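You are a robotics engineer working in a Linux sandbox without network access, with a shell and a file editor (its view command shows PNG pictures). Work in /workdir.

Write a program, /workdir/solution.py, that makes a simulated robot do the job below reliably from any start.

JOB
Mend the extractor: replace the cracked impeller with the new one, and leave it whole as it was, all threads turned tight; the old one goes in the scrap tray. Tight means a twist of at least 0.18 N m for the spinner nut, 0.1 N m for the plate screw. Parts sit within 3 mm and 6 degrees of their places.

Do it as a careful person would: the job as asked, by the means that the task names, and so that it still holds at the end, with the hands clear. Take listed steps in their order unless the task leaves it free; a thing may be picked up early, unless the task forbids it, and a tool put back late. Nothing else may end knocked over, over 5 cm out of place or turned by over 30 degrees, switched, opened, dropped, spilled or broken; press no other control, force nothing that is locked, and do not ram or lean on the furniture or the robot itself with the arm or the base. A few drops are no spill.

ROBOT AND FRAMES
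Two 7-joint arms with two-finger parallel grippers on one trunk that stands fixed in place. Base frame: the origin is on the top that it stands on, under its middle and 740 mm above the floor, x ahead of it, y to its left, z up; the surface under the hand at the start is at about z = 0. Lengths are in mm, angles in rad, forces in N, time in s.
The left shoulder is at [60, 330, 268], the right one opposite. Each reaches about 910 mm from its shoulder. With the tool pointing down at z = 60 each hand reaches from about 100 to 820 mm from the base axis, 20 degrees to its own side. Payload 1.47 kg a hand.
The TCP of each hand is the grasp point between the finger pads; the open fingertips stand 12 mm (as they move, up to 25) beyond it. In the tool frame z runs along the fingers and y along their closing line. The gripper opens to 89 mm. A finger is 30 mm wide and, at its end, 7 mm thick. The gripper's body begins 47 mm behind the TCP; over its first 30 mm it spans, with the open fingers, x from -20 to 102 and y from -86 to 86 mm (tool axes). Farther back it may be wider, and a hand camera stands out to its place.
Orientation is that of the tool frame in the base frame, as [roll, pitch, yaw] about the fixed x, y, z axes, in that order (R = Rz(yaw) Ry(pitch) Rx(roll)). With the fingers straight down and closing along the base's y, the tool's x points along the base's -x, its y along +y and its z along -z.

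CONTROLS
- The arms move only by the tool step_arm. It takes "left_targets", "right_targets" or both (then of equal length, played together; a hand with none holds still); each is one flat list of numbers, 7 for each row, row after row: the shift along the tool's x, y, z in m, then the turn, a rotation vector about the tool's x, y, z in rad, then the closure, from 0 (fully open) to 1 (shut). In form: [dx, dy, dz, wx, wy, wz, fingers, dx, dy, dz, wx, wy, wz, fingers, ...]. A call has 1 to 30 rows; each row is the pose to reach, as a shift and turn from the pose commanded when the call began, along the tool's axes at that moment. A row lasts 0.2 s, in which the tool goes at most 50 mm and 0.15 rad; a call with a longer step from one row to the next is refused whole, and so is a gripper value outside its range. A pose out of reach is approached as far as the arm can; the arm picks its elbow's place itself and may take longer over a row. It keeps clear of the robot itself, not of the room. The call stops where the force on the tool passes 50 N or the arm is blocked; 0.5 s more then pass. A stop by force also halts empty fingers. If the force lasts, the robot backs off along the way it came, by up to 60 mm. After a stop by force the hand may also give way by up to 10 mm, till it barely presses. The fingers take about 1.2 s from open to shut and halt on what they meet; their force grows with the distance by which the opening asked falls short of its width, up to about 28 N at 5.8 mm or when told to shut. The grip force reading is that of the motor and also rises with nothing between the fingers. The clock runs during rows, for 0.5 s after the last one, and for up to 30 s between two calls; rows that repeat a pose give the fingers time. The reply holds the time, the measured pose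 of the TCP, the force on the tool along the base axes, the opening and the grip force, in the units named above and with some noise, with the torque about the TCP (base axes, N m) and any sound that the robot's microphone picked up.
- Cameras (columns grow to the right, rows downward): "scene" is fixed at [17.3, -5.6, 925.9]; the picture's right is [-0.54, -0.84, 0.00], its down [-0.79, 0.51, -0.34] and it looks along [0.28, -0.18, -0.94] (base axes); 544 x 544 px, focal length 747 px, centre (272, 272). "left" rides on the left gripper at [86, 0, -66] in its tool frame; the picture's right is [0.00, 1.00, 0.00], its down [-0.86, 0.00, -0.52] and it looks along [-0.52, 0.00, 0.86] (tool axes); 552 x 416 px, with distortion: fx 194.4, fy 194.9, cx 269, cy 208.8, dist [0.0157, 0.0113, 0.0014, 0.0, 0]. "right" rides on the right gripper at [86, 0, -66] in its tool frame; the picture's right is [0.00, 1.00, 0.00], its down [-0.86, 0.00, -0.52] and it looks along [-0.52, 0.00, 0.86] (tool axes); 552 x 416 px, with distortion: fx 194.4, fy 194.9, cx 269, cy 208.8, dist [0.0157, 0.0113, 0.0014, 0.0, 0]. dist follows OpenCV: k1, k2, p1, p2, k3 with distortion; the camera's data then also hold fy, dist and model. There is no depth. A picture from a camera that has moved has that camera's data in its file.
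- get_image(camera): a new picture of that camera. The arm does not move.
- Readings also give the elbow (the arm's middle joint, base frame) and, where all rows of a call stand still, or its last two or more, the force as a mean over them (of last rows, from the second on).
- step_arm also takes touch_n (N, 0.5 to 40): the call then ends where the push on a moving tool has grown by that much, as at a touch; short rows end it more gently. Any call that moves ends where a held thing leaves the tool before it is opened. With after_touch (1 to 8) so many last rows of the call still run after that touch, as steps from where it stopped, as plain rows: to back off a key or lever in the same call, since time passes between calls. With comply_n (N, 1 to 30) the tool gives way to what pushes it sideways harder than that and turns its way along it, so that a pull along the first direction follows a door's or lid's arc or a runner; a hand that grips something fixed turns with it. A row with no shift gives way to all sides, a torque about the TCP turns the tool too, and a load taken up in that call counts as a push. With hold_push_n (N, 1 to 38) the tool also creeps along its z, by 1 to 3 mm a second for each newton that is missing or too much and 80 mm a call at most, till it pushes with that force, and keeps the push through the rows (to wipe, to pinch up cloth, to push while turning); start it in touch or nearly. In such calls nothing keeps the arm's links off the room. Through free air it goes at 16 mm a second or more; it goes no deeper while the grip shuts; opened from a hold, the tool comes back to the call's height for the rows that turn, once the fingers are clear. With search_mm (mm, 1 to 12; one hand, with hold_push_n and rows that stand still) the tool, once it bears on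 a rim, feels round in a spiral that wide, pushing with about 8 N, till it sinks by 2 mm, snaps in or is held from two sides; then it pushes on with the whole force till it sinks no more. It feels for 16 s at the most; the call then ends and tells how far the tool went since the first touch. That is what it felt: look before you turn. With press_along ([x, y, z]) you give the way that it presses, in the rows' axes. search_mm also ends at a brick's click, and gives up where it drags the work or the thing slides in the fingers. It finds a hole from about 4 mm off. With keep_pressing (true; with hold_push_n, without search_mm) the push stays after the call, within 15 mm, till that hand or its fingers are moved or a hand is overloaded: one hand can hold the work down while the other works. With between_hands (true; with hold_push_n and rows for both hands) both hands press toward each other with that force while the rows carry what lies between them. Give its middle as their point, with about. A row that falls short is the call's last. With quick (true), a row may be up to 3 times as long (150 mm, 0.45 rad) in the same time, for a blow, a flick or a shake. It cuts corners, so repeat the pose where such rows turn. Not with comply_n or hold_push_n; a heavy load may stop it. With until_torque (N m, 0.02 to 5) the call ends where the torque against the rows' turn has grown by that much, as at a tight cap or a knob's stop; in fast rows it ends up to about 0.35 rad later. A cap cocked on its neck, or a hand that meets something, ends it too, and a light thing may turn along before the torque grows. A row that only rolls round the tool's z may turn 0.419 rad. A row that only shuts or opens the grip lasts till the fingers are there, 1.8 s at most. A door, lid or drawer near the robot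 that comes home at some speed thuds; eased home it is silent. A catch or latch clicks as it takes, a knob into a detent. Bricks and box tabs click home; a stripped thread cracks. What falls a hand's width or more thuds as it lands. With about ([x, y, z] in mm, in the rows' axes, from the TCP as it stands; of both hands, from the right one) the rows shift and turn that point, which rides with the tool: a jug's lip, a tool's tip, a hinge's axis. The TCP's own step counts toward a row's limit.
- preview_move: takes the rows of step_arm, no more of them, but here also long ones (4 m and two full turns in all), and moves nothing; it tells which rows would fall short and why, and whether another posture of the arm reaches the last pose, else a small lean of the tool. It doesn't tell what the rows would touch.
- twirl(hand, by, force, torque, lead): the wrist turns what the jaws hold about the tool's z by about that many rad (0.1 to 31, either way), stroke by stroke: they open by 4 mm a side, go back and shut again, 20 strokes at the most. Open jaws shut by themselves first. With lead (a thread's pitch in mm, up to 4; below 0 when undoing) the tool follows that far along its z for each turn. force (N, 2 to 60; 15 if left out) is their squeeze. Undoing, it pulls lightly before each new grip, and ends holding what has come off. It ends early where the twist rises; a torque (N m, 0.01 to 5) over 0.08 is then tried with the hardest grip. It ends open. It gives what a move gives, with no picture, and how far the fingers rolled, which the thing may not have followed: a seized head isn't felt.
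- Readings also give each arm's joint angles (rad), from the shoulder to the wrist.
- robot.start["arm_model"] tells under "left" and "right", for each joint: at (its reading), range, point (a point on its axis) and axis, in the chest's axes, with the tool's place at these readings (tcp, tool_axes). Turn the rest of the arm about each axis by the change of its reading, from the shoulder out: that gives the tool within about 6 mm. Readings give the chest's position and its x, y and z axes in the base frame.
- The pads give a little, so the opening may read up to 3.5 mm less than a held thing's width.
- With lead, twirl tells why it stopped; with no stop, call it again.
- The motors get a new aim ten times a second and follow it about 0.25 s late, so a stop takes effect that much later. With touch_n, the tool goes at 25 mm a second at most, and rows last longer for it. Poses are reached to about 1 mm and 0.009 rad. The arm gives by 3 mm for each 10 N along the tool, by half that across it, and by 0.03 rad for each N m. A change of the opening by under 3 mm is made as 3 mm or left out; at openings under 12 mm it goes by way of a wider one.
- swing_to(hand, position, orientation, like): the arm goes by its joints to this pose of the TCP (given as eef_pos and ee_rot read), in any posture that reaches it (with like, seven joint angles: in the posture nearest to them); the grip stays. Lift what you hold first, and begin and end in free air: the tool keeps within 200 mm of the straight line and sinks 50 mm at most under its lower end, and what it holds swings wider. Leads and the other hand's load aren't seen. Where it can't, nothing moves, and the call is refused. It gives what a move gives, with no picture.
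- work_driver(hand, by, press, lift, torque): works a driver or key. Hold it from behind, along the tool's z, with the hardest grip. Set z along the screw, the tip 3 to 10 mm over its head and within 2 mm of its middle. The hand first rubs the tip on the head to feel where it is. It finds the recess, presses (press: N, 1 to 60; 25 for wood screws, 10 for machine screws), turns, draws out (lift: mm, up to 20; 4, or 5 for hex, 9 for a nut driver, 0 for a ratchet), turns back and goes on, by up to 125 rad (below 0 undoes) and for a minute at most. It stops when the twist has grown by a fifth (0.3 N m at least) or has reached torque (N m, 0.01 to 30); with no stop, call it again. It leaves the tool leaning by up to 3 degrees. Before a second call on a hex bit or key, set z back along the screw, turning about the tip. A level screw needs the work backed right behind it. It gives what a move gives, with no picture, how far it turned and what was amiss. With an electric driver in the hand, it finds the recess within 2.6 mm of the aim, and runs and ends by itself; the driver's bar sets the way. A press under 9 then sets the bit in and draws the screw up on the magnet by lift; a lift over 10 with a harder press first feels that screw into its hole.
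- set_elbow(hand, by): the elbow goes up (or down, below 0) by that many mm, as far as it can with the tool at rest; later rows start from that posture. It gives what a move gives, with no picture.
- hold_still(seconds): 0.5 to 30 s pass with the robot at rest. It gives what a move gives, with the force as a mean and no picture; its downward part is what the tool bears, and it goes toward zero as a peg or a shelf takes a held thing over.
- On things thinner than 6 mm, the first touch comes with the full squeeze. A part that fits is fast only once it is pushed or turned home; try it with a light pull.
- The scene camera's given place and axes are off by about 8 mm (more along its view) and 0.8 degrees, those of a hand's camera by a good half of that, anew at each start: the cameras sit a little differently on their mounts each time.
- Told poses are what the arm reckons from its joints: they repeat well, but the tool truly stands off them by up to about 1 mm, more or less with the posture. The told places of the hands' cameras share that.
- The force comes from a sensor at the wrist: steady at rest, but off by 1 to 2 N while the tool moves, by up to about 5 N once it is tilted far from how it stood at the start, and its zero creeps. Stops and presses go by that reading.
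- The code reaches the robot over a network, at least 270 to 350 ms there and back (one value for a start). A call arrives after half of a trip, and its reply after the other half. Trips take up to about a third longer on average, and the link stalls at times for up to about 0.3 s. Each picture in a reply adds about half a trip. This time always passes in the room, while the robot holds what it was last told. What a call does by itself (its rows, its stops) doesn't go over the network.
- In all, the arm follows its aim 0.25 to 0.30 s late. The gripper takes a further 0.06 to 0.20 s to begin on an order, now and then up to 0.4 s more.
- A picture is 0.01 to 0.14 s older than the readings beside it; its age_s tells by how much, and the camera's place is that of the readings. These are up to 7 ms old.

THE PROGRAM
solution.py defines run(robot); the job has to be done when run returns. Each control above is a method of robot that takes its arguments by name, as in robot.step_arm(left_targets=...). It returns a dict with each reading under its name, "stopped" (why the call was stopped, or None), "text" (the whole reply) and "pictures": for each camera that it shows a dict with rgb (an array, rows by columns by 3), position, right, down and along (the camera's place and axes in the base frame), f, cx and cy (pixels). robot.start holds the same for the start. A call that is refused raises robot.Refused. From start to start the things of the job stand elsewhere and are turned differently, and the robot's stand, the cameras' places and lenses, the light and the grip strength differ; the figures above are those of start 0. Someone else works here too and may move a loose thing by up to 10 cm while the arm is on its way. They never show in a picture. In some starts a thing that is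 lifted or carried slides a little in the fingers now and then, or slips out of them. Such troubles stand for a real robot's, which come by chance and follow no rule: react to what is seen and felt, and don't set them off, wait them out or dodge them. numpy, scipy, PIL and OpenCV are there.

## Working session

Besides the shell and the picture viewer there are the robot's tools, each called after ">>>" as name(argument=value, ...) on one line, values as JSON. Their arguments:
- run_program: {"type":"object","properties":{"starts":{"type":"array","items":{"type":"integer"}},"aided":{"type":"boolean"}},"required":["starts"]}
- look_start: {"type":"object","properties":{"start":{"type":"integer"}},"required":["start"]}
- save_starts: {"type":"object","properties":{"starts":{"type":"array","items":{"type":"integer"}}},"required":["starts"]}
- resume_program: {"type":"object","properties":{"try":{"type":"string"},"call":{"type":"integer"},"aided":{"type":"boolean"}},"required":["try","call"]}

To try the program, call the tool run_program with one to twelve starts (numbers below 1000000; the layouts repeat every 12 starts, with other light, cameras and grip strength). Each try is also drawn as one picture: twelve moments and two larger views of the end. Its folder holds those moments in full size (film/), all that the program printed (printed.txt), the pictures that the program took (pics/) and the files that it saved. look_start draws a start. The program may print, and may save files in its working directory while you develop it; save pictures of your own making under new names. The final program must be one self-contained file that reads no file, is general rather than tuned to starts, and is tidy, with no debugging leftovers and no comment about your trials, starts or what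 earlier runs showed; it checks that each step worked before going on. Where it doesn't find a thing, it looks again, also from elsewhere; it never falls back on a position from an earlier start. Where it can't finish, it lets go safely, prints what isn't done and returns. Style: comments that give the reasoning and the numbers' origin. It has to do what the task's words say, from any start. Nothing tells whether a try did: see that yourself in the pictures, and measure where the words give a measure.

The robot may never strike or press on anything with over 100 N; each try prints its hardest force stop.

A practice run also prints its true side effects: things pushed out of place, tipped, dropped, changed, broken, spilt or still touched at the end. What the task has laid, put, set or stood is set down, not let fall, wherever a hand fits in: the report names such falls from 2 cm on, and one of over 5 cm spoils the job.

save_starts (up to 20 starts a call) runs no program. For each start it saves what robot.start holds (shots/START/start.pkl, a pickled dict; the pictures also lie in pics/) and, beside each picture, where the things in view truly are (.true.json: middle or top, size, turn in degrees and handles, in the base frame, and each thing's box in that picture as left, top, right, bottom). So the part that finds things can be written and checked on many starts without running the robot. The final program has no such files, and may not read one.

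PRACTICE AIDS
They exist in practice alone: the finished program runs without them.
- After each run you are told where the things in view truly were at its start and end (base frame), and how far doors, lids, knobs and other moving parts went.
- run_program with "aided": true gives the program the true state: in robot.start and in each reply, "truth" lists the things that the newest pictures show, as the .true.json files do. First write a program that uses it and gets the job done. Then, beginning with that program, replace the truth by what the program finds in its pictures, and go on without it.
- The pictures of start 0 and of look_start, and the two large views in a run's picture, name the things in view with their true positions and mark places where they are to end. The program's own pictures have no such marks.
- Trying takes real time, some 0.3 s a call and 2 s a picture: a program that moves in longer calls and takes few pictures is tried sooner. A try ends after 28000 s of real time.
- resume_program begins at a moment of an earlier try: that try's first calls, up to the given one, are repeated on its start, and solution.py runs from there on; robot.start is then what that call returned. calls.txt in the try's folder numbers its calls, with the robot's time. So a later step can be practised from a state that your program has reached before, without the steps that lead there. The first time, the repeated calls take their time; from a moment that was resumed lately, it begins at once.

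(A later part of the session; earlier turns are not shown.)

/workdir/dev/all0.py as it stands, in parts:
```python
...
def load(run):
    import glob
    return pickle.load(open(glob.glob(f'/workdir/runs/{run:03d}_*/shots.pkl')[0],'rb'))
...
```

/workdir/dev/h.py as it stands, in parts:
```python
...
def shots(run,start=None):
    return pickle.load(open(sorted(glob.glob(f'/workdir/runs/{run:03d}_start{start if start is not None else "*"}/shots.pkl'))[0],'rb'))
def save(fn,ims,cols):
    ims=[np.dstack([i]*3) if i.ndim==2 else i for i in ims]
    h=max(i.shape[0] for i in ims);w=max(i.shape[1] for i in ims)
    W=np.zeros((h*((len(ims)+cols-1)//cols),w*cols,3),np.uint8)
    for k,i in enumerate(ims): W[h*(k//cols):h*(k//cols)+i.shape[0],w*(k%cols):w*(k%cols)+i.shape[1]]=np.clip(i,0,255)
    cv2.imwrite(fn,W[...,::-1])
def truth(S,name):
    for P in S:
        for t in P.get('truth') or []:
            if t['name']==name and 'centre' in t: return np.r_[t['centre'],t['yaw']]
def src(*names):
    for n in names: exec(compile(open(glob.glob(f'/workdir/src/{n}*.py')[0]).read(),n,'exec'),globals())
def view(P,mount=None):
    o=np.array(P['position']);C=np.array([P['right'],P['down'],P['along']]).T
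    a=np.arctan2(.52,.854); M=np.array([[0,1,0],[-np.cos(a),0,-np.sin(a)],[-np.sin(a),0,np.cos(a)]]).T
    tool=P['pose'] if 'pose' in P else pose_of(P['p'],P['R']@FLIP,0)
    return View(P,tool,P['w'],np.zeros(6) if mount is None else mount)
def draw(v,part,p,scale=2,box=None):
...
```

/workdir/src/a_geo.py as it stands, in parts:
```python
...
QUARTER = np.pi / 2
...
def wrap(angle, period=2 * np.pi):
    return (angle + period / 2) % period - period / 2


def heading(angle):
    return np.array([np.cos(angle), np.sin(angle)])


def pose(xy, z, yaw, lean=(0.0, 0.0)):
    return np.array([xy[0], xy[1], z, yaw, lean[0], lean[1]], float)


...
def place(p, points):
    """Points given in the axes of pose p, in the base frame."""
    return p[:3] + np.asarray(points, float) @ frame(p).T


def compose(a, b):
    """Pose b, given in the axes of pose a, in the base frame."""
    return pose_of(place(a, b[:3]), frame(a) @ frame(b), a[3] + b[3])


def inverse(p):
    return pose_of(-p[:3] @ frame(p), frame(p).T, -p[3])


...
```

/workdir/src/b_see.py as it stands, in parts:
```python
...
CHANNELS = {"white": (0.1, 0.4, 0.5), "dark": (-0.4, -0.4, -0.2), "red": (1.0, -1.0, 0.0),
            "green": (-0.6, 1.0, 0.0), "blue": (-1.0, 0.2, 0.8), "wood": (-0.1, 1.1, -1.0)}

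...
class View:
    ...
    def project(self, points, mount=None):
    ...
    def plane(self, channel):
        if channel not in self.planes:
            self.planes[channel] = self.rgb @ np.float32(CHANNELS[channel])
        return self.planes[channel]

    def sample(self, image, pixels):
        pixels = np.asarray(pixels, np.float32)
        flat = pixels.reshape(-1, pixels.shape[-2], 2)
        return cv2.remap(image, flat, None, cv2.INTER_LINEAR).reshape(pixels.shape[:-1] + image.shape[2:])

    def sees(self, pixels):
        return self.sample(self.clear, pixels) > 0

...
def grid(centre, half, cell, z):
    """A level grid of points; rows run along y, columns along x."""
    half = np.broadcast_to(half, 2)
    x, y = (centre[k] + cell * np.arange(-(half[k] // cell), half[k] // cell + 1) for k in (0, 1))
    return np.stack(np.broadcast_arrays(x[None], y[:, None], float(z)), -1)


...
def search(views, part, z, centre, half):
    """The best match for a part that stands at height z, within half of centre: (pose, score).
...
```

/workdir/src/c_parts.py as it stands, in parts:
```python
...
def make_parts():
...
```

View /workdir/start0/pics/000_scene.png

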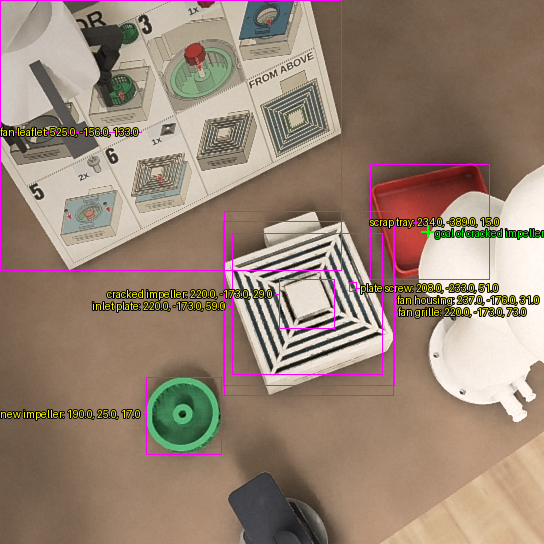

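```bash
cd /workdir; cat dev/lib0.py; ls dev; for r in 015 016 017 030 031; do echo "=== $r"; sed -n '/^def run/,$p' runs/${r}_start6/solution.py | cut -c1-220; done
```

```text
import numpy as np, cv2, pickle, time
from scipy.spatial.transform import Rotation as Rot
np.set_printoptions(precision=2, suppress=True, linewidth=200)

def down(yaw):
    "tool straight down, its x axis (camera side) pointing to azimuth yaw"
    c,s=np.cos(yaw),np.sin(yaw)
    return np.array([[c,s,0],[s,-c,0],[0,0,-1.]])
def Rz(a): return Rot.from_rotvec([0,0,a]).as_matrix()

class Bot:
    def __init__(s,robot):
        s.r=robot; s.last=robot.start; s.grip={}
        for h in('left','right'):
            w=s.last[h+'_grip_width']; s.grip[h]=0. if w>85 else (1. if s.last[h+'_grasp_force']>10 else 1-w/89)
        s.n=0; s.truth={}; s.note(robot.start); s.shots=[]
    def note(s,r):
        s.last={**s.last,**r}
        for t in r.get('truth',None) or []:
            if isinstance(t,dict) and 'centre' in t: s.truth.setdefault(t['name'],[]).append(t)
        return r
    def pos(s,h): return np.array(s.last[h+'_eef_pos'],float)
    def rot(s,h): return Rot.from_euler('xyz',s.last[h+'_ee_rot']).as_matrix()
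    def yaw(s,h): R=s.rot(h); return np.arctan2(R[1,0],R[0,0])
    def say(s,h,tag=''):
        l=s.last; print(tag,'t=%.1f'%l['clock'],h,'p',s.pos(h),'yaw %.1f'%np.degrees(s.yaw(h)),'z',s.rot(h)[:,2].round(3),'F',l[h+'_ft_force'],'M',l[h+'_moment'],'w',l[h+'_grip_width'],'g',l[h+'_grasp_force'],'q',l[h+'_joint angles'],'stop',l['stopped'],flush=True)
    def extra(s):
        print('   |',' | '.join(x for x in s.last['text'].split('\n') if not x.startswith(('left_','right_','clock','chest'))),flush=True)
    def call(s,name,**k):
        s.n+=1
        return s.note(getattr(s.r,name)(**k))
    def go(s,h,p=None,R=None,grip=None,step=40,turn=0.13,hold=0,d=None,dyaw=None,**k):
        p0,R0=s.pos(h),s.rot(h)
        if d is not None: p=p0+np.array(d,float)
        if p is None: p=p0
        if R is None: R=R0
        if grip is not None: s.grip[h]=grip
        w=Rot.from_matrix(R0.T@R).as_rotvec()
        if dyaw is not None: w=np.array([0,0,-dyaw])
        if np.hypot(w[0],w[1])<0.01 and np.linalg.norm(p-p0)<1e-6: turn=0.4
        dp=R0.T@(np.array(p,float)-p0)
        n=int(max(1,np.ceil(np.linalg.norm(dp)/step),np.ceil(np.linalg.norm(w)/turn)))
        done=0
        while done<n:
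            m=min(30-hold,n-done); Rk=Rot.from_rotvec(w*done/n).as_matrix()
            rows=[]
            for i in list(range(1,m+1))+[m]*hold:
                rows+=list(Rk.T@dp*i/n/1000)+list(w*i/n)+[s.grip[h]]
            r=s.call('step_arm',**{h+'_targets':[float(x) for x in rows]},**k)
            done+=m
            if r['stopped']: break
        return r
    def width(s,h,w,**k):
        s.grip[h]=float(np.clip(1-w/89,0,1))
        return s.call('step_arm',**{h+'_targets':[0,0,0,0,0,0,s.grip[h]]},**k)
    def swing(s,h,p,R,like=None):
        k={} if like is None else {'like':[float(x) for x in like]}
        return s.call('swing_to',hand=h,position=[float(x) for x in p],orientation=[float(x) for x in Rot.from_matrix(R).as_euler('xyz')],**k)
    def pic(s,cam,tag=None):
        r=s.call('get_image',camera=cam); P=dict(r['pictures'][cam])
        if cam!='scene': P['p']=s.pos(cam); P['R']=s.rot(cam); P['w']=s.last[cam+'_grip_width']
        P['cam']=cam; P['truth']=r.get('truth'); P['tag']=tag
        s.shots.append(P); pickle.dump(s.shots,open('shots.pkl','wb'))
        return P
all0.py
cam0.py
e1.py
e10.py
e11.py
e12.py
e13.py
e14.py
e15.py
e16.py
e17.py
e18.py
e19.py
e2.py
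e20.py
e21.py
e22.py
e23.py
e24.py
e25.py
e3.py
e4.py
e5.py
e6.py
e7.py
e8.py
e9.py
fit0.py
h.py
kin0.py
lib0.py
=== 015
def run(robot):
    b=B2(robot); R='right'; b.grip[R]=1.
    def rows(lst,**k):
        out=[]
        for dx,dy,dz,w in lst: out+=[dx/1000,dy/1000,dz/1000,0,0,w,1.]
        t=time.time()
        try: b.call('step_arm',right_targets=[float(x) for x in out],**k)
        except robot.Refused as e: print('REFUSED',e); return
        b.brief(R,'rt %.1f'%(time.time()-t))
    b.still(R)
    A=1.5*np.pi; a=A/12
    for k in range(8):
        rows([(0,0,-7,0)]*2)
        b.pic(R); b.tr('plate screw')
        rows([(0,0,0,a*i) for i in range(1,13)]+[(0,0,0,A)]); print(b.last['right_joint angles'])
        rows([(0,0,4,0)]*2)
        rows([(0,0,0,0)]*2+[(0,0,0,-a*i) for i in range(1,13)]+[(0,0,0,-A)]*2,hold_push_n=7); print(b.last['right_joint angles'])
    rows([(0,0,-15,0)]*2)
    b.pic(R); b.tr('plate screw')
=== 016
def run(robot):
    b=B2(robot); R='right'; b.grip[R]=1.
    def rows(lst,**k):
        out=[]
        for dx,dy,dz,w in lst: out+=[dx/1000,dy/1000,dz/1000,0,0,w,1.]
        t=time.time()
        try: b.call('step_arm',right_targets=[float(x) for x in out],**k)
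        except robot.Refused as e: print('REFUSED',e); return
        b.brief(R,'rt %.1f'%(time.time()-t))
    b.still(R)
    b.go(R,d=[0,0,15]); b.go(R,dyaw=np.radians(-90))
    b.go(R,[127.4,-11.1,255],down(np.radians(78))); b.say(R); b.extra()
    for sg in(1,-1):
        out=[]
        for i in range(1,11): out+=[0,0,0,0,0,sg*.35*i,1.]
        print(robot.preview_move(right_targets=out)['text'])
    b.pic(R); b.pic('scene')
    b.go(R,dyaw=np.radians(-140)); b.say(R); b.extra()
    b.go(R,[127.4,-11.1,236]); b.say(R);b.pic(R)
    rows([(0,0,0,0)]*5,hold_push_n=7)
    A=np.pi; a=A/8
    for k in range(14):
        rows([(0,0,0,0)]+[(0,0,0,-a*i) for i in range(1,9)]+[(0,0,0,-A)],hold_push_n=7)
        if k==13: break
        rows([(0,0,-7,0)]*2+[(0,0,-7,a*i) for i in range(1,9)]+[(0,0,-7,A),(0,0,-3,A)]); print(b.last['right_joint angles'])
        if k%4==0: b.pic(R); b.tr('plate screw')
    rows([(0,0,-20,0)]*2)
    b.pic(R); b.tr('plate screw')
=== 017
def run(robot):
    b=B2(robot); R='right'; b.grip[R]=1.
    def rows(lst,**k):
        out=[]
        for dx,dy,dz,w in lst: out+=[dx/1000,dy/1000,dz/1000,0,0,w,1.]
        t=time.time()
        try: b.call('step_arm',right_targets=[float(x) for x in out],**k)
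        except robot.Refused as e: print('REFUSED',e); return
        b.brief(R,'rt %.1f'%(time.time()-t))
    b.still(R)
    for k in range(9):
        rows([(0,0,-1,0),(0,0,-2,0),(0,0,-3,0)]); b.pic(R); b.tr('plate screw')
=== 030
def run(robot):
    b=B2(robot); R='right'; L='left'; D=np.radians
    def prev(h,poses,g):
        p0,R0=b.pos(h),b.rot(h); out=[]
        for p,Rm in poses: out+=list(R0.T@(np.array(p)-p0)/1000)+list(Rot.from_matrix(R0.T@Rm).as_rotvec())+[g]
        try: return robot.preview_move(**{h+'_targets':[float(x) for x in out]})['text']
        except robot.Refused as e: return 'REF %s'%e
    b.sw(L,[300,450,330],.4)
    b.sw(R,[300,-200,330],.5)
    print('--- mast')
    for az in (0,-45,-90):
      u=np.array([np.cos(D(az)),np.sin(D(az)),0])
      for z in (300,230,130,70):
        for rel,g in ((0,.66),(90,.66),(90,0),(180,.66)):
            poses=[(u*r+[0,0,z],down(D(az+rel))) for r in range(200,19,-10)]
            print('az',az,'z',z,'rel',rel,'g',g,prev(R,poses,g)[:330].replace('\n',' | '))
    print('--- base')
    for az in (-45,-90):
      u=np.array([np.cos(D(az)),np.sin(D(az)),0])
      b.sw(R,u*260+[60,-330,330],D(az))
      for z in (290,184,60):
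        for rel in (0,60):
            poses=[(u*r+[60,-330,z],down(D(az+rel))) for r in range(250,59,-10)]
            print('az',az,'z',z,'rel',rel,prev(R,poses,.5)[:330].replace('\n',' | '))
=== 031
def run(robot):
    R=Arm(robot,'right'); L=Arm(robot,'left')
    def say(a,tag):
        ex=[x for x in a.reply['text'].split('\n') if not x.startswith(('left_','right_','clock','chest'))]
        print(tag,'t=%.1f'%a.reply['clock'],'aim',a.aim,'err',a.pose-a.aim,'F',a.read('ft_force'),'q',a.read('joint angles'),'\n     ',ex,a.reply['stopped'],flush=True)
    for a,y in ((R,-330),(L,330)):
        say(a,'start')
        a.play(polyline([a.aim,at_height(a.aim,360),pose((300,y),360,0)],45)); say(a,'park')
    a=L
    a.reply=robot.set_elbow(hand='left',by=100); say(a,'elbow')
    a.play(line(a.aim,pose((330,330),60,0),45)); say(a,'low')
    for k in range(8):
        a.play(line(a.aim,pose((330,330),60-k*2,0),45)); say(a,'step')
    for k in range(3):
        a.reply=robot.hold_still(seconds=1); say(a,'still')
    a.play(line(a.aim,pose((330,330),0,0),5),touch_n=4); say(a,'touch')
    a.play([a.aim]*4,hold_push_n=12); say(a,'push')
    a.play([a.aim]*2); say(a,'same')
    p=a.aim.copy(); p[2]=60; a.play(line(a.aim,p,20)); say(a,'up')
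    a.play(line(a.aim,pose((330,330),200,2.3),45,.14)); say(a,'wind')
    a.aim[4]+=0.01; a.aim[0]+=1
    try:
        a.play(polyline([a.aim,pose((330,330),207,2.3),pose((330,330),207,-2.4),pose((330,330),203,-2.4)],45,.4)); say(a,'roll')
    except robot.Refused as e: print('REFUSED',e)
    p=a.aim.copy(); p[3]+=2; p[2]+=.4
    try: a.play(line(a.aim,p,45,.4)); say(a,'roll+z')
    except robot.Refused as e: print('REFUSED',e)
    p=a.aim.copy(); p[3]+=1.2; p[0]+=2
    try: a.play(line(a.aim,p,45,.4)); say(a,'roll+x')
    except robot.Refused as e: print('REFUSED',e)
    p=pose((120,330),100,0)
    r=robot.preview_move(left_targets=a.rows(line(a.aim,p,100,1))); print(r['text'],[k for k in r],r['stopped'])
    a.play(line(a.aim,p,40)); say(a,'short')
    a.play([a.aim]); say(a,'same')
    a.aim=a.pose; a.play(line(a.aim,pose((300,330),300,0),40)); say(a,'back')
```

```bash
cd /workdir; cat dev/e25.py; cat > dev/e26.py <<'E'
import sys; sys.path.insert(0,'/workdir/dev')
import h; from h import *
ims=[]
for st in (12,16,19):
    S=shots(32,st)
    ims+=[P['rgb'] for P in S]
save('/workdir/v1.png',[cv2.resize(i,None,fx=.6,fy=.6,interpolation=cv2.INTER_AREA) for i in ims],6)
E
python3 dev/e26.py
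```

```text
import pickle,time
np.set_printoptions(precision=3, suppress=True, linewidth=200)
def run(robot):
    arms=sorted([Arm(robot,'right'),Arm(robot,'left')],key=lambda a:abs(a.aim[1]))
    shots=[]
    def pic(a,tag):
        r=robot.get_image(camera=a.name); P=dict(r['pictures'][a.name]); P.update(cam=a.name,p=a.pose[:3],R=axes(a.pose),pose=a.pose,w=a.width,truth=r.get('truth'),tag=tag); shots.append(P)
    for k,a in enumerate(arms):
        s=np.sign(a.shoulder[1])
        V=[pose((290,80*s),360,-.5*s),pose((250,430*s),360,.6*s),pose((300,330*s),360,0)]
        if k: V=[V[1],V[0],V[2]]
        pts=[a.aim,at_height(a.aim,max(a.aim[2],330))]
        for v in V:
            a.play(polyline(pts+[v],45,.145)); pts=[a.aim]; print(a.name,a.reply['clock'],a.pose-a.aim,a.reply['stopped']); pic(a,'survey')
    pickle.dump(shots,open('shots.pkl','wb'))
```

View /workdir/v1.png

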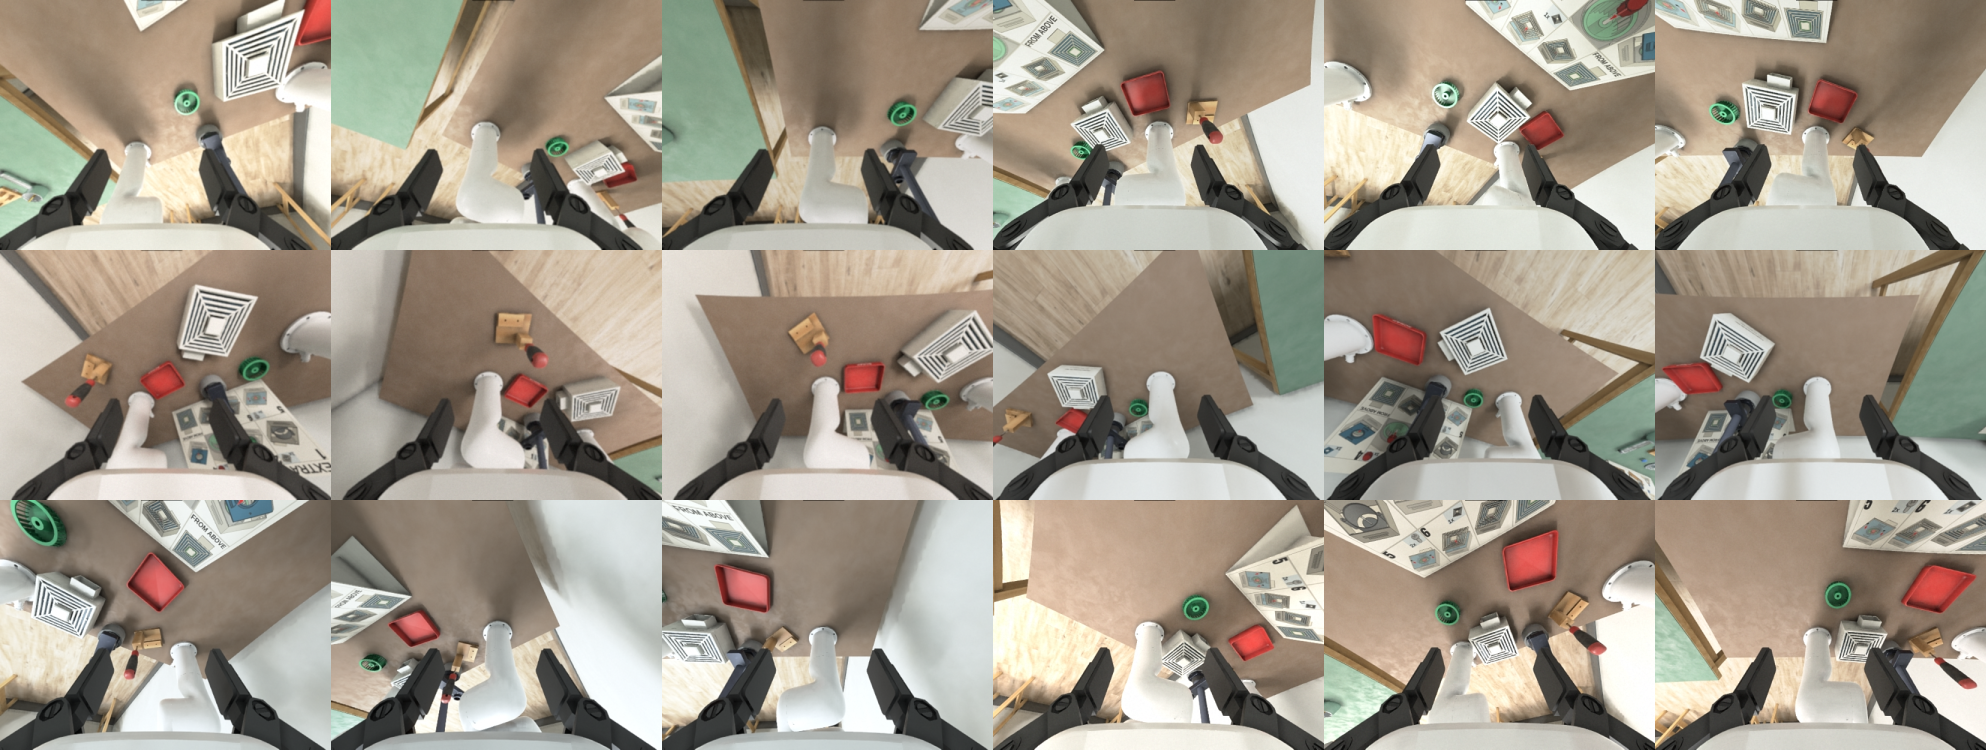

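```bash
cd /workdir; sed -i 's/"wood": (-0.1, 1.1, -1.0)/"wood": (0.25, 0.75, -1.0)/' src/b_see.py; cat > dev/e26.py <<'E'
import sys; sys.path.insert(0,'/workdir/dev')
import h; from h import *
src('a','b','c','d'); globals().update(vars(h))
parts={p.name:p for p in make_parts()}
ims=[]
for st in range(12,24):
    S=shots(32,st); V=[view(P) for P in S if abs(P['pose'][1])<400]
    t=time.time()
    p,s=search(V,parts['stand'],0,np.array([160,0]),(330,640))
    T=truth(S,'screwdriver stand'); D=truth(S,'cross screwdriver')
    print(st,p[:2]-T[:2],np.degrees(wrap(p[3]-np.radians(T[3]),np.pi)).round(1),round(s,2),round(time.time()-t,1), 'bore',(D[:2]-T[:2])@np.array([heading(np.radians(T[3])),heading(np.radians(T[3])+QUARTER)]).T)
E
python3 dev/e26.py
```

```text
12 [ 6.17 10.67] -0.6 0.43 1.7 bore [-29.    26.91]
13 [3.17 1.89] 1.3 0.48 1.6 bore [-29.7   27.69]
14 [5.78 4.78] -1.6 0.45 1.6 bore [-29.52  27.52]
15 [8.17 4.  ] -2.1 0.38 1.6 bore [-29.26  27.65]
16 [ -1.5  -10.11] -1.7 0.6 1.5 bore [-29.36  26.6 ]
17 [ 73.56 167.56] 82.8 0.4 1.6 bore [-29.32  27.21]
18 [-5.94 -3.22] -1.1 0.46 1.5 bore [-29.48  27.49]
19 [ 4.17 -5.78] 89.8 0.43 1.5 bore [-28.89  26.37]
20 [-0.5  12.39] 2.1 0.34 1.5 bore [-28.39  26.91]
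21 [ 9.17 -6.56] 1.4 0.57 1.6 bore [-28.96  27.01]
22 [-2.17 11.22] -86.6 0.41 1.6 bore [-30.  27.]
23 [3.94 1.61] 1.7 0.46 1.6 bore [-29.48  27.37]
```

```bash
cd /workdir; cat > dev/e27.py <<'E'
import sys; sys.path.insert(0,'/workdir/dev')
import h; from h import *
src('a','b','c','d'); globals().update(vars(h))
parts={p.name:p for p in make_parts()}
S=shots(6,6)[11:16]+shots(18,6)[:3]
m=np.load('m6r.npy')
T=truth(S,'screwdriver stand'); print(T)
p=pose(T[:2],0,np.radians(T[3]))
ims=[]
for P in S:
    v=view(P,m); print(v.tool,P['w'])
    q,s=fit([v],parts['stand'],p); print(compose(inverse(p),q),s)
    ims.append(draw(v,parts['stand'],q,2,480))
save('v1.png',ims,4)
E
python3 dev/e27.py
```

```text
[ 170. -449.   43.  -93.]
[ 259.6  -456.9   330.2    -0.56   -0.      0.  ] 88.8
[-0.71 -1.69  0.   -0.03  0.    0.  ] 0.7083333333333334
[ 198.6  -416.3   299.5    -0.56   -0.      0.  ] 88.8
[-0.42 -0.54  0.   -0.02  0.    0.  ] 0.625
[ 199.4  -417.5   250.5    -0.56    0.     -0.  ] 88.8
[-0.01 -1.24  0.   -0.01  0.    0.  ] 0.625
[ 199.3  -417.2   250.     -1.76    0.     -0.  ] 88.8
[ 0.45 -0.22  0.   -0.01  0.    0.  ] 0.8333333333333334
[ 198.6  -417.3   250.      0.65   -0.     -0.  ] 88.8
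[-0.28 -0.83  0.   -0.02  0.    0.  ] 0.6875
[ 198.6  -417.2   265.9    -0.05   -0.     -0.  ] 29.2
[-0.96 -1.19  0.   -0.03  0.    0.  ] 0.9375
[ 198.2  -417.5   240.1    -0.05   -0.     -0.  ] 29.2
[-1.4  -2.15  0.   -0.02  0.    0.  ] 0.9375
[ 198.8  -417.7   182.1    -0.05   -0.     -0.  ] 29.2
[-1.11 -2.34  0.   -0.03  0.    0.  ] 0.6458333333333334
```

View /workdir/v1.png

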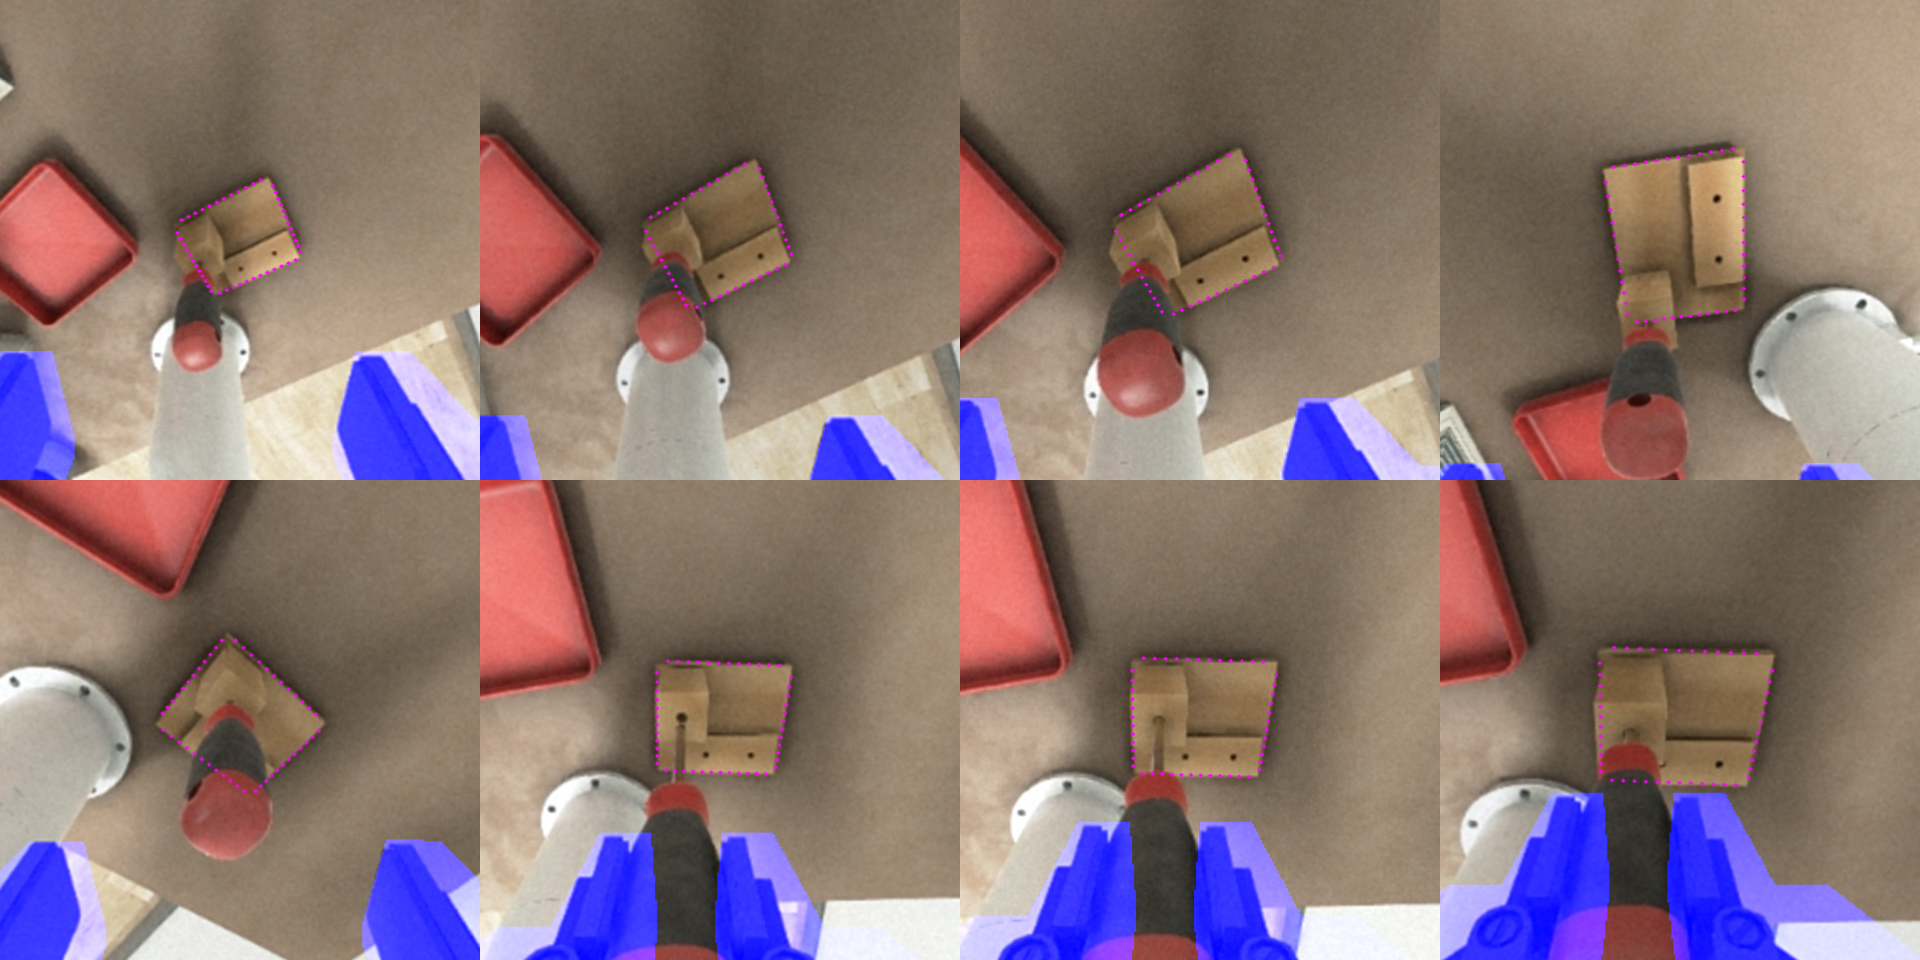

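```bash
cd /workdir; cat > dev/e26.py <<'E'
import sys; sys.path.insert(0,'/workdir/dev')
import h; from h import *
src('a','b','c','d'); globals().update(vars(h))
parts={p.name:p for p in make_parts()}
def find_stand(views, stand):
    spots=grid((160,0),(330,640),4,0)
    votes=0; scores=[]
    for view in views:
        pix=[view.project(spots+[0,0,z]) for z in (205,160,124)]
        cap,grip,collar=(view.sample(view.plane("red"),p) for p in pix)
        dark=110+view.sample(view.plane("dark"),pix[1])
        s=np.min([cap/70,collar/50,dark/30,(30-grip)/20],0).clip(0,1)*view.sees(pix[0])
        s=cv2.blur(s.astype(np.float32),(3,3))
        scores.append(s)
    slack=np.ones((5,5),np.uint8)
    votes=sum(cv2.blur(cv2.dilate(s,slack),(5,5)) for s in scores)
    c=np.unravel_index(votes.argmax(),votes.shape); bore=spots[c]
    area=grid((0,0),stand.half-5,8,12).reshape(-1,3)
    best=[]
    for yaw in np.arange(0,2*np.pi,.1):
        p=compose(pose(bore,0,yaw),pose(np.negative(BORE),0,0))
        pix=[v.project(place(p,area)) for v in views]
        best.append((sum(np.sum(v.sample(v.plane('wood'),q)*v.sees(q)) for v,q in zip(views,pix))/sum(v.sees(q).sum()+1e-6 for v,q in zip(views,pix)),p))
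    p=max(best,key=lambda b:b[0])[1]
    return p,votes,[round(float(cv2.dilate(s,slack)[c]),1) for s in scores]
ims=[]
for st in range(12,24):
    S=shots(32,st); V=[view(P) for P in S if abs(P['pose'][1])<400]
    t=time.time()
    p,votes,sc=find_stand(V,parts['stand'])
    T=truth(S,'screwdriver stand'); D=truth(S,'cross screwdriver')
    q,s=fit(V,parts['stand'],p)
    c=np.unravel_index(votes.argmax(),votes.shape); o=votes.copy(); o[max(c[0]-15,0):c[0]+15,max(c[1]-15,0):c[1]+15]=0
    print(st,p[:2]-T[:2],np.degrees(wrap(p[3]-np.radians(T[3]))).round(1),'votes',votes.max().round(2),o.max().round(2),sc,round(time.time()-t,1),'fit',q[:2]-T[:2],np.degrees(wrap(q[3]-np.radians(T[3]))).round(1),round(s,2))
E
python3 dev/e26.py
```

```text
12 [401.52 881.79] -147.3 votes 0.5 0.36 [0.3, 0.2, 0.0, 0.0] 0.1 fit [401.52 881.79] -147.3 0.0
13 [189.4  653.87] 51.6 votes 0.56 0.52 [0.3, 0.3, 0.0, 0.0] 0.1 fit [189.4  653.87] 51.6 0.0
14 [13.09  8.34] -1.7 votes 1.0 0.44 [0.0, 0.0, 0.0, 1.0] 0.1 fit [1.63 3.97] 0.5 0.71
15 [8.17 8.96] -1.1 votes 0.99 0.64 [0.0, 0.0, 0.0, 1.0] 0.1 fit [2.36 1.66] -3.6 0.71
16 [  3.81 -10.14] 4.1 votes 1.71 0.73 [1.0, 0.7, 0.0, 0.0] 0.1 fit [-3.83 -8.63] 0.9 0.72
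17 [ 3.49 -0.28] -1.0 votes 1.0 0.72 [0.0, 0.0, 0.0, 1.0] 0.1 fit [-4.34 -4.39] -1.9 0.83
18 [-0.03 -0.71] -3.4 votes 1.0 0.49 [0.0, 0.0, 0.0, 1.0] 0.1 fit [-7.63 -2.73] -0.7 0.7
19 [-3.83  4.96] -10.1 votes 3.0 0.63 [1.0, 0.0, 1.0, 1.0] 0.2 fit [2.08 0.45] -0.7 0.51
20 [319.52 507.93] -149.2 votes 0.54 0.47 [0.2, 0.0, 0.1, 0.3] 0.1 fit [319.52 507.93] -149.2 0.0
21 [11.09  5.34] 1.3 votes 3.18 1.03 [1.0, 0.9, 1.0, 0.5] 0.1 fit [ 6.19 -2.28] -1.9 0.4
22 [228.35 374.12] -161.1 votes 0.72 0.61 [0.4, 0.0, 0.3, 0.0] 0.1 fit [228.35 374.12] -161.1 0.0
23 [190.71 105.85] 162.2 votes 0.36 0.32 [0.0, 0.0, 0.0, 0.4] 0.2 fit [192.84 105.77] 169.7 0.18
```

```bash
cd /workdir; for r in 019 020 021 023 024 025; do echo "=== $r"; sed -n '/^def run/,$p' runs/${r}_start6/solution.py | grep -v "^    def rows\|out=\[\]\|for dx,dy\|t=time\|try: b.call\|except robot\|b.brief(R,'rt" | cut -c1-170 | head -24; done
```

```text
=== 019
def run(robot):
    b=B2(robot); R='right'; L='left'; b.grip[L]=1.
    b.still(R); b.say(L)
    b.go(L,[370,230,130],down(np.radians(-50)),step=20); b.say(L)
    c=np.array([177,-47.3])
    b.sw(R,[*c,190],np.radians(60)); b.width(R,45)
    b.go(R,[*c,110],down(np.radians(60))); b.pic(R)
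    b.go(R,[*c,72],down(np.radians(60)),step=4,touch_n=5); b.brief(R)
    b.width(R,0); b.still(R); b.pic(R); b.tr('nut','cracked','hous')
    for sg in (1,-1):
      for k in range(3):
        b.go(R,dyaw=sg*.15,until_torque=.5,hold=2); b.brief(R,'dyaw%d'%sg); b.pic(R); b.tr('nut','cracked','hous')
        if b.last['stopped']: break
    for k in range(3):
        b.go(R,dyaw=-.15,until_torque=.5,hold=2); b.brief(R,'dyaw-'); b.pic(R); b.tr('nut','cracked','hous')
=== 020
def run(robot):
    b=B2(robot); R='right'; L='left'; b.grip[L]=1.; b.grip[R]=1.
    for k in range(4): b.call('hold_still',seconds=.5 if k<3 else 2); b.brief(R)
    b.extra()
    b.go(R,dyaw=.5,hold=2); b.brief(R); b.pic(R); b.tr('nut','cracked','hous')
    for k in range(4):
        b.call('twirl',hand=R,by=-2*np.pi,force=15,lead=-1.5); b.brief(R,'twirl rt %.0f'%(time.time()-t)); b.pic(R); b.tr('nut','cracked','hous')
        if 'off' in b.last['text']: break
=== 021
def run(robot):
    b=B2(robot); R='right'; L='left'; b.grip[L]=1.; O=1-40/89; b.grip[R]=O
        for dz,w,g in lst: out+=[0,0,dz/1000,0,0,w,g]
        b.grip[R]=lst[-1][2]
        b.brief(R,tag+' rt %.1f'%(time.time()-t)); return True
    b.still(R); b.pic('scene'); b.tr('driver')
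    c=np.array([177,-48.]); b.go(R,d=[0,0,40]); b.sw(R,[*c,130],np.radians(-65)); b.go(R,[*c,75],down(np.radians(-65)),step=10); b.say(R)
    A=np.radians(225); n=10; a=A/n
    for k in range(10):
        if not rows([(0,0,1)]+[(-.08*i,-a*i,1) for i in range(1,n+1)]+[(-.8,-A,1)],'turn'):
            rows([(0,0,1),(-.8,0,1)]+[(-.8,-a*i,1) for i in range(1,n+1)]+[(-.8,-A,1)],'turn')
        z=b.pos(R)[2]
        rows([(-1,0,1),(-2,0,1),(-2,0,1),(-2,0,1)],'pull'); b.pic(R); b.tr('nut','hous','driver')
        if b.last['right_ft_force'][2]>-2: break
        rows([(2,0,1),(2,0,O)]+[(2,a*i,O) for i in range(1,n+1)],'back')
    b.go(R,d=[0,0,20],step=2); b.brief(R); b.pic(R); b.tr('nut','hous')
    b.go(R,d=[0,0,30],step=10); b.brief(R); b.pic(R); b.tr('nut','hous')
    b.go(R,[330,-110,110],down(0.5)); b.brief(R)
    b.go(R,[330,-110,50]); b.go(R,[330,-110,20],step=3,touch_n=3);  b.brief(R)
    b.width(R,45); b.go(R,d=[0,0,80]); b.pic(R); b.tr('nut')
    for k,y in enumerate((0,60,120)):
        y=np.radians(y)
        p=np.array([*c,110])-20*np.array([np.cos(y),np.sin(y),0])
        b.go(R,p,down(y),grip=0.); b.pic(R)
=== 023
def run(robot):
    b=B2(robot); R='right'; L='left'; b.grip[R]=1.
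    D=np.radians
        for d in lst: out+=list(Rm.T@np.array(d,float)/1000)+[0,0,0,1]
    def centre():
        b.pic(R); b.tr('new','hous')
        t=[t for t in b.last['truth'] if t['name']=='fan housing'][0]; y=D(t['yaw'])
        return np.array(t['centre'][:2])-17*np.array([-np.sin(y),np.cos(y)])
    c=np.array([176.8,-47.8])
    for off in ((0,0),(1.2,0),(0,-2),(-3,0)):
        print('OFF',off)
        for k in range(2): b.go(R,[*(c+off),95],down(D(60)),step=5,hold=1)
        b.brief(R)
        rows([(0,0,0)]*5,'press',hold_push_n=4)
        for r in (1,2,3,4):
            if b.pos(R)[2]<86: break
            a=np.linspace(0,2*np.pi,11)
            rows([(r*np.cos(x),r*np.sin(x),0) for x in a]+[(0,0,0)],'circle %d'%r,hold_push_n=4)
        rows([(0,0,0)]*3,'press',hold_push_n=4)
        b.go(R,[*b.pos(R)[:2],96],step=4); c2=centre(); print(c2)
        if np.linalg.norm(c2-c)>1.2: c=c2
    b.go(R,[*c,95],down(D(60)),step=5,hold=1)
    rows([(0,0,0)]*20,'press',hold_push_n=5); centre()
=== 024
def run(robot):
    b=B2(robot); R='right'; L='left'; b.grip[R]=1.; O=1-40/89
    D=np.radians
        for dz,w,g in lst: out+=[0,0,dz/1000,0,0,w,g]
        b.grip[R]=lst[-1][2]; b.brief(R,tag+' rt %.1f'%(time.time()-t))
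    c=np.array([176.5,-53.2])
    b.go(R,d=[0,0,-10],step=1.5,touch_n=4); b.brief(R); b.width(R,36); b.go(R,d=[0,0,60],step=10); b.pic(R); b.tr('new','hous','nut')
    b.go(R,[330,-110,110],down(D(60)),grip=1-45/89); b.go(R,[330,-110,30],step=10,hold=1); b.width(R,0); b.brief(R)
    b.go(R,d=[0,0,75],step=8); b.pic(R); b.tr('nut')
    b.go(R,[*c,105],down(D(160)),step=25); b.go(R,[*c,88],step=5,hold=1);b.go(R,[*c,88],step=5,hold=1); b.brief(R); b.pic(R); b.tr('nut','new')
    rows([(0,0,1)]*8,'press',hold_push_n=4); b.pic(R); b.tr('nut','new')
    A=D(225); n=10; a=A/n
    for k in range(14):
        z=[t for t in b.last['truth'] if 'nut' in t['name']][0]['foot_top_z'][0]
        if z>43: rows([(0,a*i,1) for i in range(1,n+1)]+[(0,A,1)],'turn',hold_push_n=4,until_torque=.12)
        else:
            for j in range(2):
                rows([(0,A/2*i/25,1) for i in range(1,26)],'slow',hold_push_n=4,until_torque=.12)
                if b.last['stopped']: break
        st=b.last['stopped']; b.pic(R); b.tr('nut','hous')
        if st and z<=43: break
        back=D((160-np.degrees(b.yaw(R)))%360); m=int(np.ceil(back/.4))
        rows([(-.5,0,O)]+[(-.5,-back*i/m,O) for i in range(1,m+1)]+[(-.5,-back,O),(-.5,-back,1)],'back')
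    for k in range(3): b.call('hold_still',seconds=.5); b.brief(R)
=== 025
def run(robot):
    b=B2(robot); R='right'; L='left'; b.grip[R]=1.; O=1-40/89
    D=np.radians
    def mz(tag,n=5):
        v=[b.last['right_moment'][2]]
        for k in range(n-1): b.call('step_arm',right_targets=[0,0,0,0,0,0,1.]); v.append(b.last['right_moment'][2])
        print(tag,'yaw %.2f'%np.degrees(b.yaw(R)),'Mz %.3f'%np.mean(v),v,flush=True)
    def roll(a,n=1,**k):
        for i in range(1,n+1): out+=[0,0,0,0,0,a*i/n,1.]
        b.call('step_arm',right_targets=out,**k); 
        if b.last['stopped'] or 'heard' in b.last['text']: b.brief(R)
    mz('start')
    for k in range(8):
        roll(.02); mz('tighten')
        if k%2: b.pic(R); b.tr('nut','hous')
    t=[t for t in b.last['truth'] if t['name']=='fan housing'][0]; y=D(t['yaw'])
    c=np.array([*t['centre'][:2],0])-17*np.array([-np.sin(y),np.cos(y),0])
    p=c+Rz(y)@[22,106,45]; Rl=lean(y+np.pi/2,.4)
    b.go(L,p-80*Rl[:,2],Rl,grip=0.); b.go(L,p,Rl,step=10,touch_n=8); b.brief(L); b.width(L,0); b.brief(L)
    mz('held')
    for k in range(14):
        roll(.03); mz('tighten',4)
        if k%2: b.pic(R); b.tr('nut','hous')
```

```bash
cd /workdir; for r in 023 024 025; do echo "=== $r"; cut -c1-150 runs/${r}_start6/printed.txt | head -22; done
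```

```text
=== 023
OFF (0, 0)
 #2 t=736.1 p [176.9 -47.7  95.3] yaw 59.9 F [0.1, -0.2, 0.0] M [0.02, 0.0, 0.0] w 23.5 g 27.4 
press rt 2.1 #3 t=737.9 p [176.6 -48.   86.8] yaw 59.9 F [0.2, -0.1, -0.1] M [0.02, 0.01, -0.01] w 23.5 g 28.1 
circle 1 rt 4.1 #4 t=741.1 p [176.4 -48.   71. ] yaw 59.9 F [0.3, 0.0, -0.1] M [-0.01, 0.04, 0.01] w 23.5 g 27.7 
press rt 2.0 #5 t=742.6 p [176.5 -47.7  67.4] yaw 59.9 F [0.3, 0.4, 0.2] M [-0.06, 0.03, 0.0] w 23.5 g 28.4 
      T fan housing [188.0, -36.0, 31.0] -42.0 0 [0.0, 62.0]
      T new impeller [177.0, -49.0, 75.0] -112.0 0 [58.0, 92.0]
[176.62 -48.63]
OFF (1.2, 0)
 #9 t=747.8 p [178.5 -47.4  95.2] yaw 59.9 F [0.1, -0.1, 0.0] M [0.01, 0.0, -0.01] w 23.5 g 27.7 
press rt 2.1 #10 t=749.6 p [177.6 -47.1  89.7] yaw 59.9 F [0.1, -0.2, -0.2] M [0.0, 0.07, 0.0] w 23.5 g 27.8 
circle 1 rt 4.4 #11 t=752.8 p [178.  -47.3  75.7] yaw 59.9 F [0.4, 0.1, 0.0] M [-0.01, 0.04, 0.0] w 23.5 g 28.5 
press rt 1.6 #12 t=754.2 p [178.5 -47.2  71.3] yaw 59.9 F [0.2, 0.2, -0.1] M [-0.02, 0.02, 0.0] w 23.5 g 28.1 
      T fan housing [190.0, -36.0, 31.0] -42.0 0 [0.0, 62.0]
      T new impeller [178.0, -48.0, 75.0] -112.0 1 [58.0, 93.0]
[178.62 -48.63]
OFF (0, -2)
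 #16 t=759.3 p [179.2 -50.5  95.2] yaw 59.9 F [0.5, 0.1, -0.1] M [-0.03, 0.07, -0.01] w 23.5 g 27.8 
press rt 2.1 #17 t=761.1 p [178.9 -49.4  91.7] yaw 59.9 F [-0.5, 2.1, 3.3] M [0.03, 0.05, -0.01] w 23.5 g 28.1 
circle 1 rt 4.1 #18 t=764.3 p [179.2 -49.6  91.2] yaw 60.0 F [0.6, 2.6, 2.5] M [0.05, 0.02, -0.02] w 23.5 g 27.5 
circle 2 rt 4.7 #19 t=767.5 p [179.2 -51.1  83.7] yaw 60.0 F [0.3, -1.4, 0.2] M [-0.07, 0.01, 0.0] w 23.5 g 27.1 
press rt 2.0 #20 t=768.9 p [179. -51.  80.] yaw 60.0 F [0.4, 0.1, -0.2] M [-0.01, 0.04, 0.0] w 23.5 g 28.6 
=== 024
 #1 t=794.2 p [176.5 -52.7  49.3] yaw 60.0 F [-0.1, 0.0, 0.6] M [-0.05, 0.01, 0.01] w 23.5 g 27.3 stopped in row 7 (right hand): the force on the tool
      T fan housing [188.0, -41.0, 31.0] -42.0 0 [0.0, 62.0]
      T new impeller [176.0, -53.0, 29.0] -111.0 0 [12.0, 46.0]
      T spinner nut [330.0, -110.0, 10.0] 13.0 0 [0.0, 20.0]
 #7 t=805.6 p [ 330.5 -110.7   29.8] yaw 60.0 F [0.3, 0.4, 0.1] M [-0.07, 0.03, -0.01] w 27.2 g 28.1 
      T spinner nut [331.0, -110.0, 85.0] 14.0 0 [75.0, 95.0]
 #12 t=815.5 p [176.2 -53.4  88.6] yaw 159.8 F [0.2, 0.1, 0.0] M [-0.01, 0.03, 0.0] w 27.2 g 28.1 
      T new impeller [176.0, -53.0, 29.0] -111.0 0 [12.0, 46.0]
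      T spinner nut [176.0, -54.0, 69.0] 113.0 0 [59.0, 79.0]
press rt 3.7 #14 t=818.3 p [176.9 -53.5  83.6] yaw 159.7 F [2.3, -2.1, 3.4] M [-0.12, -0.08, 0.0] w 27.2 g 27.7 
      T new impeller [176.0, -53.0, 29.0] -111.0 0 [12.0, 46.0]
      T spinner nut [176.0, -53.0, 64.0] 113.0 0 [54.0, 74.0]
turn rt 7.1 #16 t=822.1 p [176.3 -52.2  78.8] yaw -65.1 F [1.2, 2.2, 2.2] M [0.0, -0.01, -0.03] w 27.2 g 27.5 
      T fan housing [188.0, -40.0, 31.0] -42.0 0 [0.0, 62.0]
      T spinner nut [176.0, -53.0, 59.0] -111.0 0 [49.0, 69.0]
back rt 4.7 #18 t=827.3 p [176.1 -52.6  77.8] yaw 160.0 F [0.1, 0.3, 0.0] M [-0.06, 0.01, 0.0] w 28.0 g 28.0 
turn rt 5.6 #19 t=830.6 p [176.6 -53.2  77. ] yaw -65.4 F [-0.4, -0.4, 3.7] M [-0.03, -0.03, 0.02] w 28.0 g 27.6 
      T fan housing [188.0, -40.0, 31.0] -42.0 0 [0.0, 62.0]
      T spinner nut [176.0, -53.0, 58.0] 24.0 0 [48.0, 68.0]
back rt 4.8 #21 t=835.8 p [176.5 -52.9  76.2] yaw 160.5 F [-0.3, 0.4, 0.6] M [-0.04, -0.02, -0.02] w 27.2 g 28.1 
turn rt 6.6 #22 t=839.1 p [176.4 -52.8  75.6] yaw -64.9 F [-1.1, -1.8, 6.0] M [-0.11, 0.01, 0.02] w 27.2 g 27.9 
      T fan housing [188.0, -40.0, 31.0] -42.0 0 [0.0, 62.0]
=== 025
start yaw 159.00 Mz 0.014 [0.04, 0.09, -0.1, -0.03, 0.07]
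tighten yaw 158.02 Mz 0.008 [0.11, 0.07, -0.1, -0.03, -0.01]
tighten yaw 156.99 Mz 0.074 [0.1, 0.11, -0.02, 0.07, 0.11]
      T fan housing [187.0, -41.0, 31.0] -42.0 0 [0.0, 62.0]
      T spinner nut [176.0, -54.0, 52.0] 20.0 0 [42.0, 62.0]
tighten yaw 155.50 Mz 0.028 [0.1, -0.03, -0.05, 0.01, 0.11]
tighten yaw 154.47 Mz 0.046 [0.12, 0.06, -0.01, -0.03, 0.09]
      T fan housing [187.0, -41.0, 31.0] -43.0 0 [0.0, 62.0]
      T spinner nut [176.0, -53.0, 52.0] 18.0 0 [42.0, 62.0]
tighten yaw 153.50 Mz 0.008 [0.13, -0.04, 0.01, -0.09, 0.03]
tighten yaw 152.12 Mz 0.050 [0.11, 0.06, 0.05, 0.08, -0.05]
      T fan housing [187.0, -41.0, 31.0] -43.0 0 [0.0, 62.0]
      T spinner nut [175.0, -54.0, 52.0] 16.0 0 [42.0, 62.0]
tighten yaw 151.09 Mz 0.046 [0.12, 0.08, 0.01, 0.05, -0.03]
tighten yaw 150.11 Mz 0.046 [0.2, 0.08, -0.02, 0.0, -0.03]
      T fan housing [188.0, -41.0, 31.0] -44.0 0 [0.0, 62.0]
      T spinner nut [176.0, -53.0, 52.0] 14.0 0 [42.0, 62.0]
 #50 t=973.4 p [265.1   8.3  44.6] yaw 46.1 F [0.5, 0.3, -0.1] M [-0.06, 0.1, -0.03] w 88.8 g 0.1 
 #51 t=975.5 p [264.8   8.7  44.5] yaw 45.9 F [-2.2, 1.7, 1.6] M [-0.06, 0.06, -0.07] w 70.0 g 27.1 
held yaw 150.11 Mz -0.052 [-0.08, -0.11, 0.0, 0.06, -0.13]
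tighten yaw 148.05 Mz 0.087 [0.29, 0.01, 0.0, 0.05]
tighten yaw 146.56 Mz 0.133 [0.23, 0.03, 0.2, 0.07]
```

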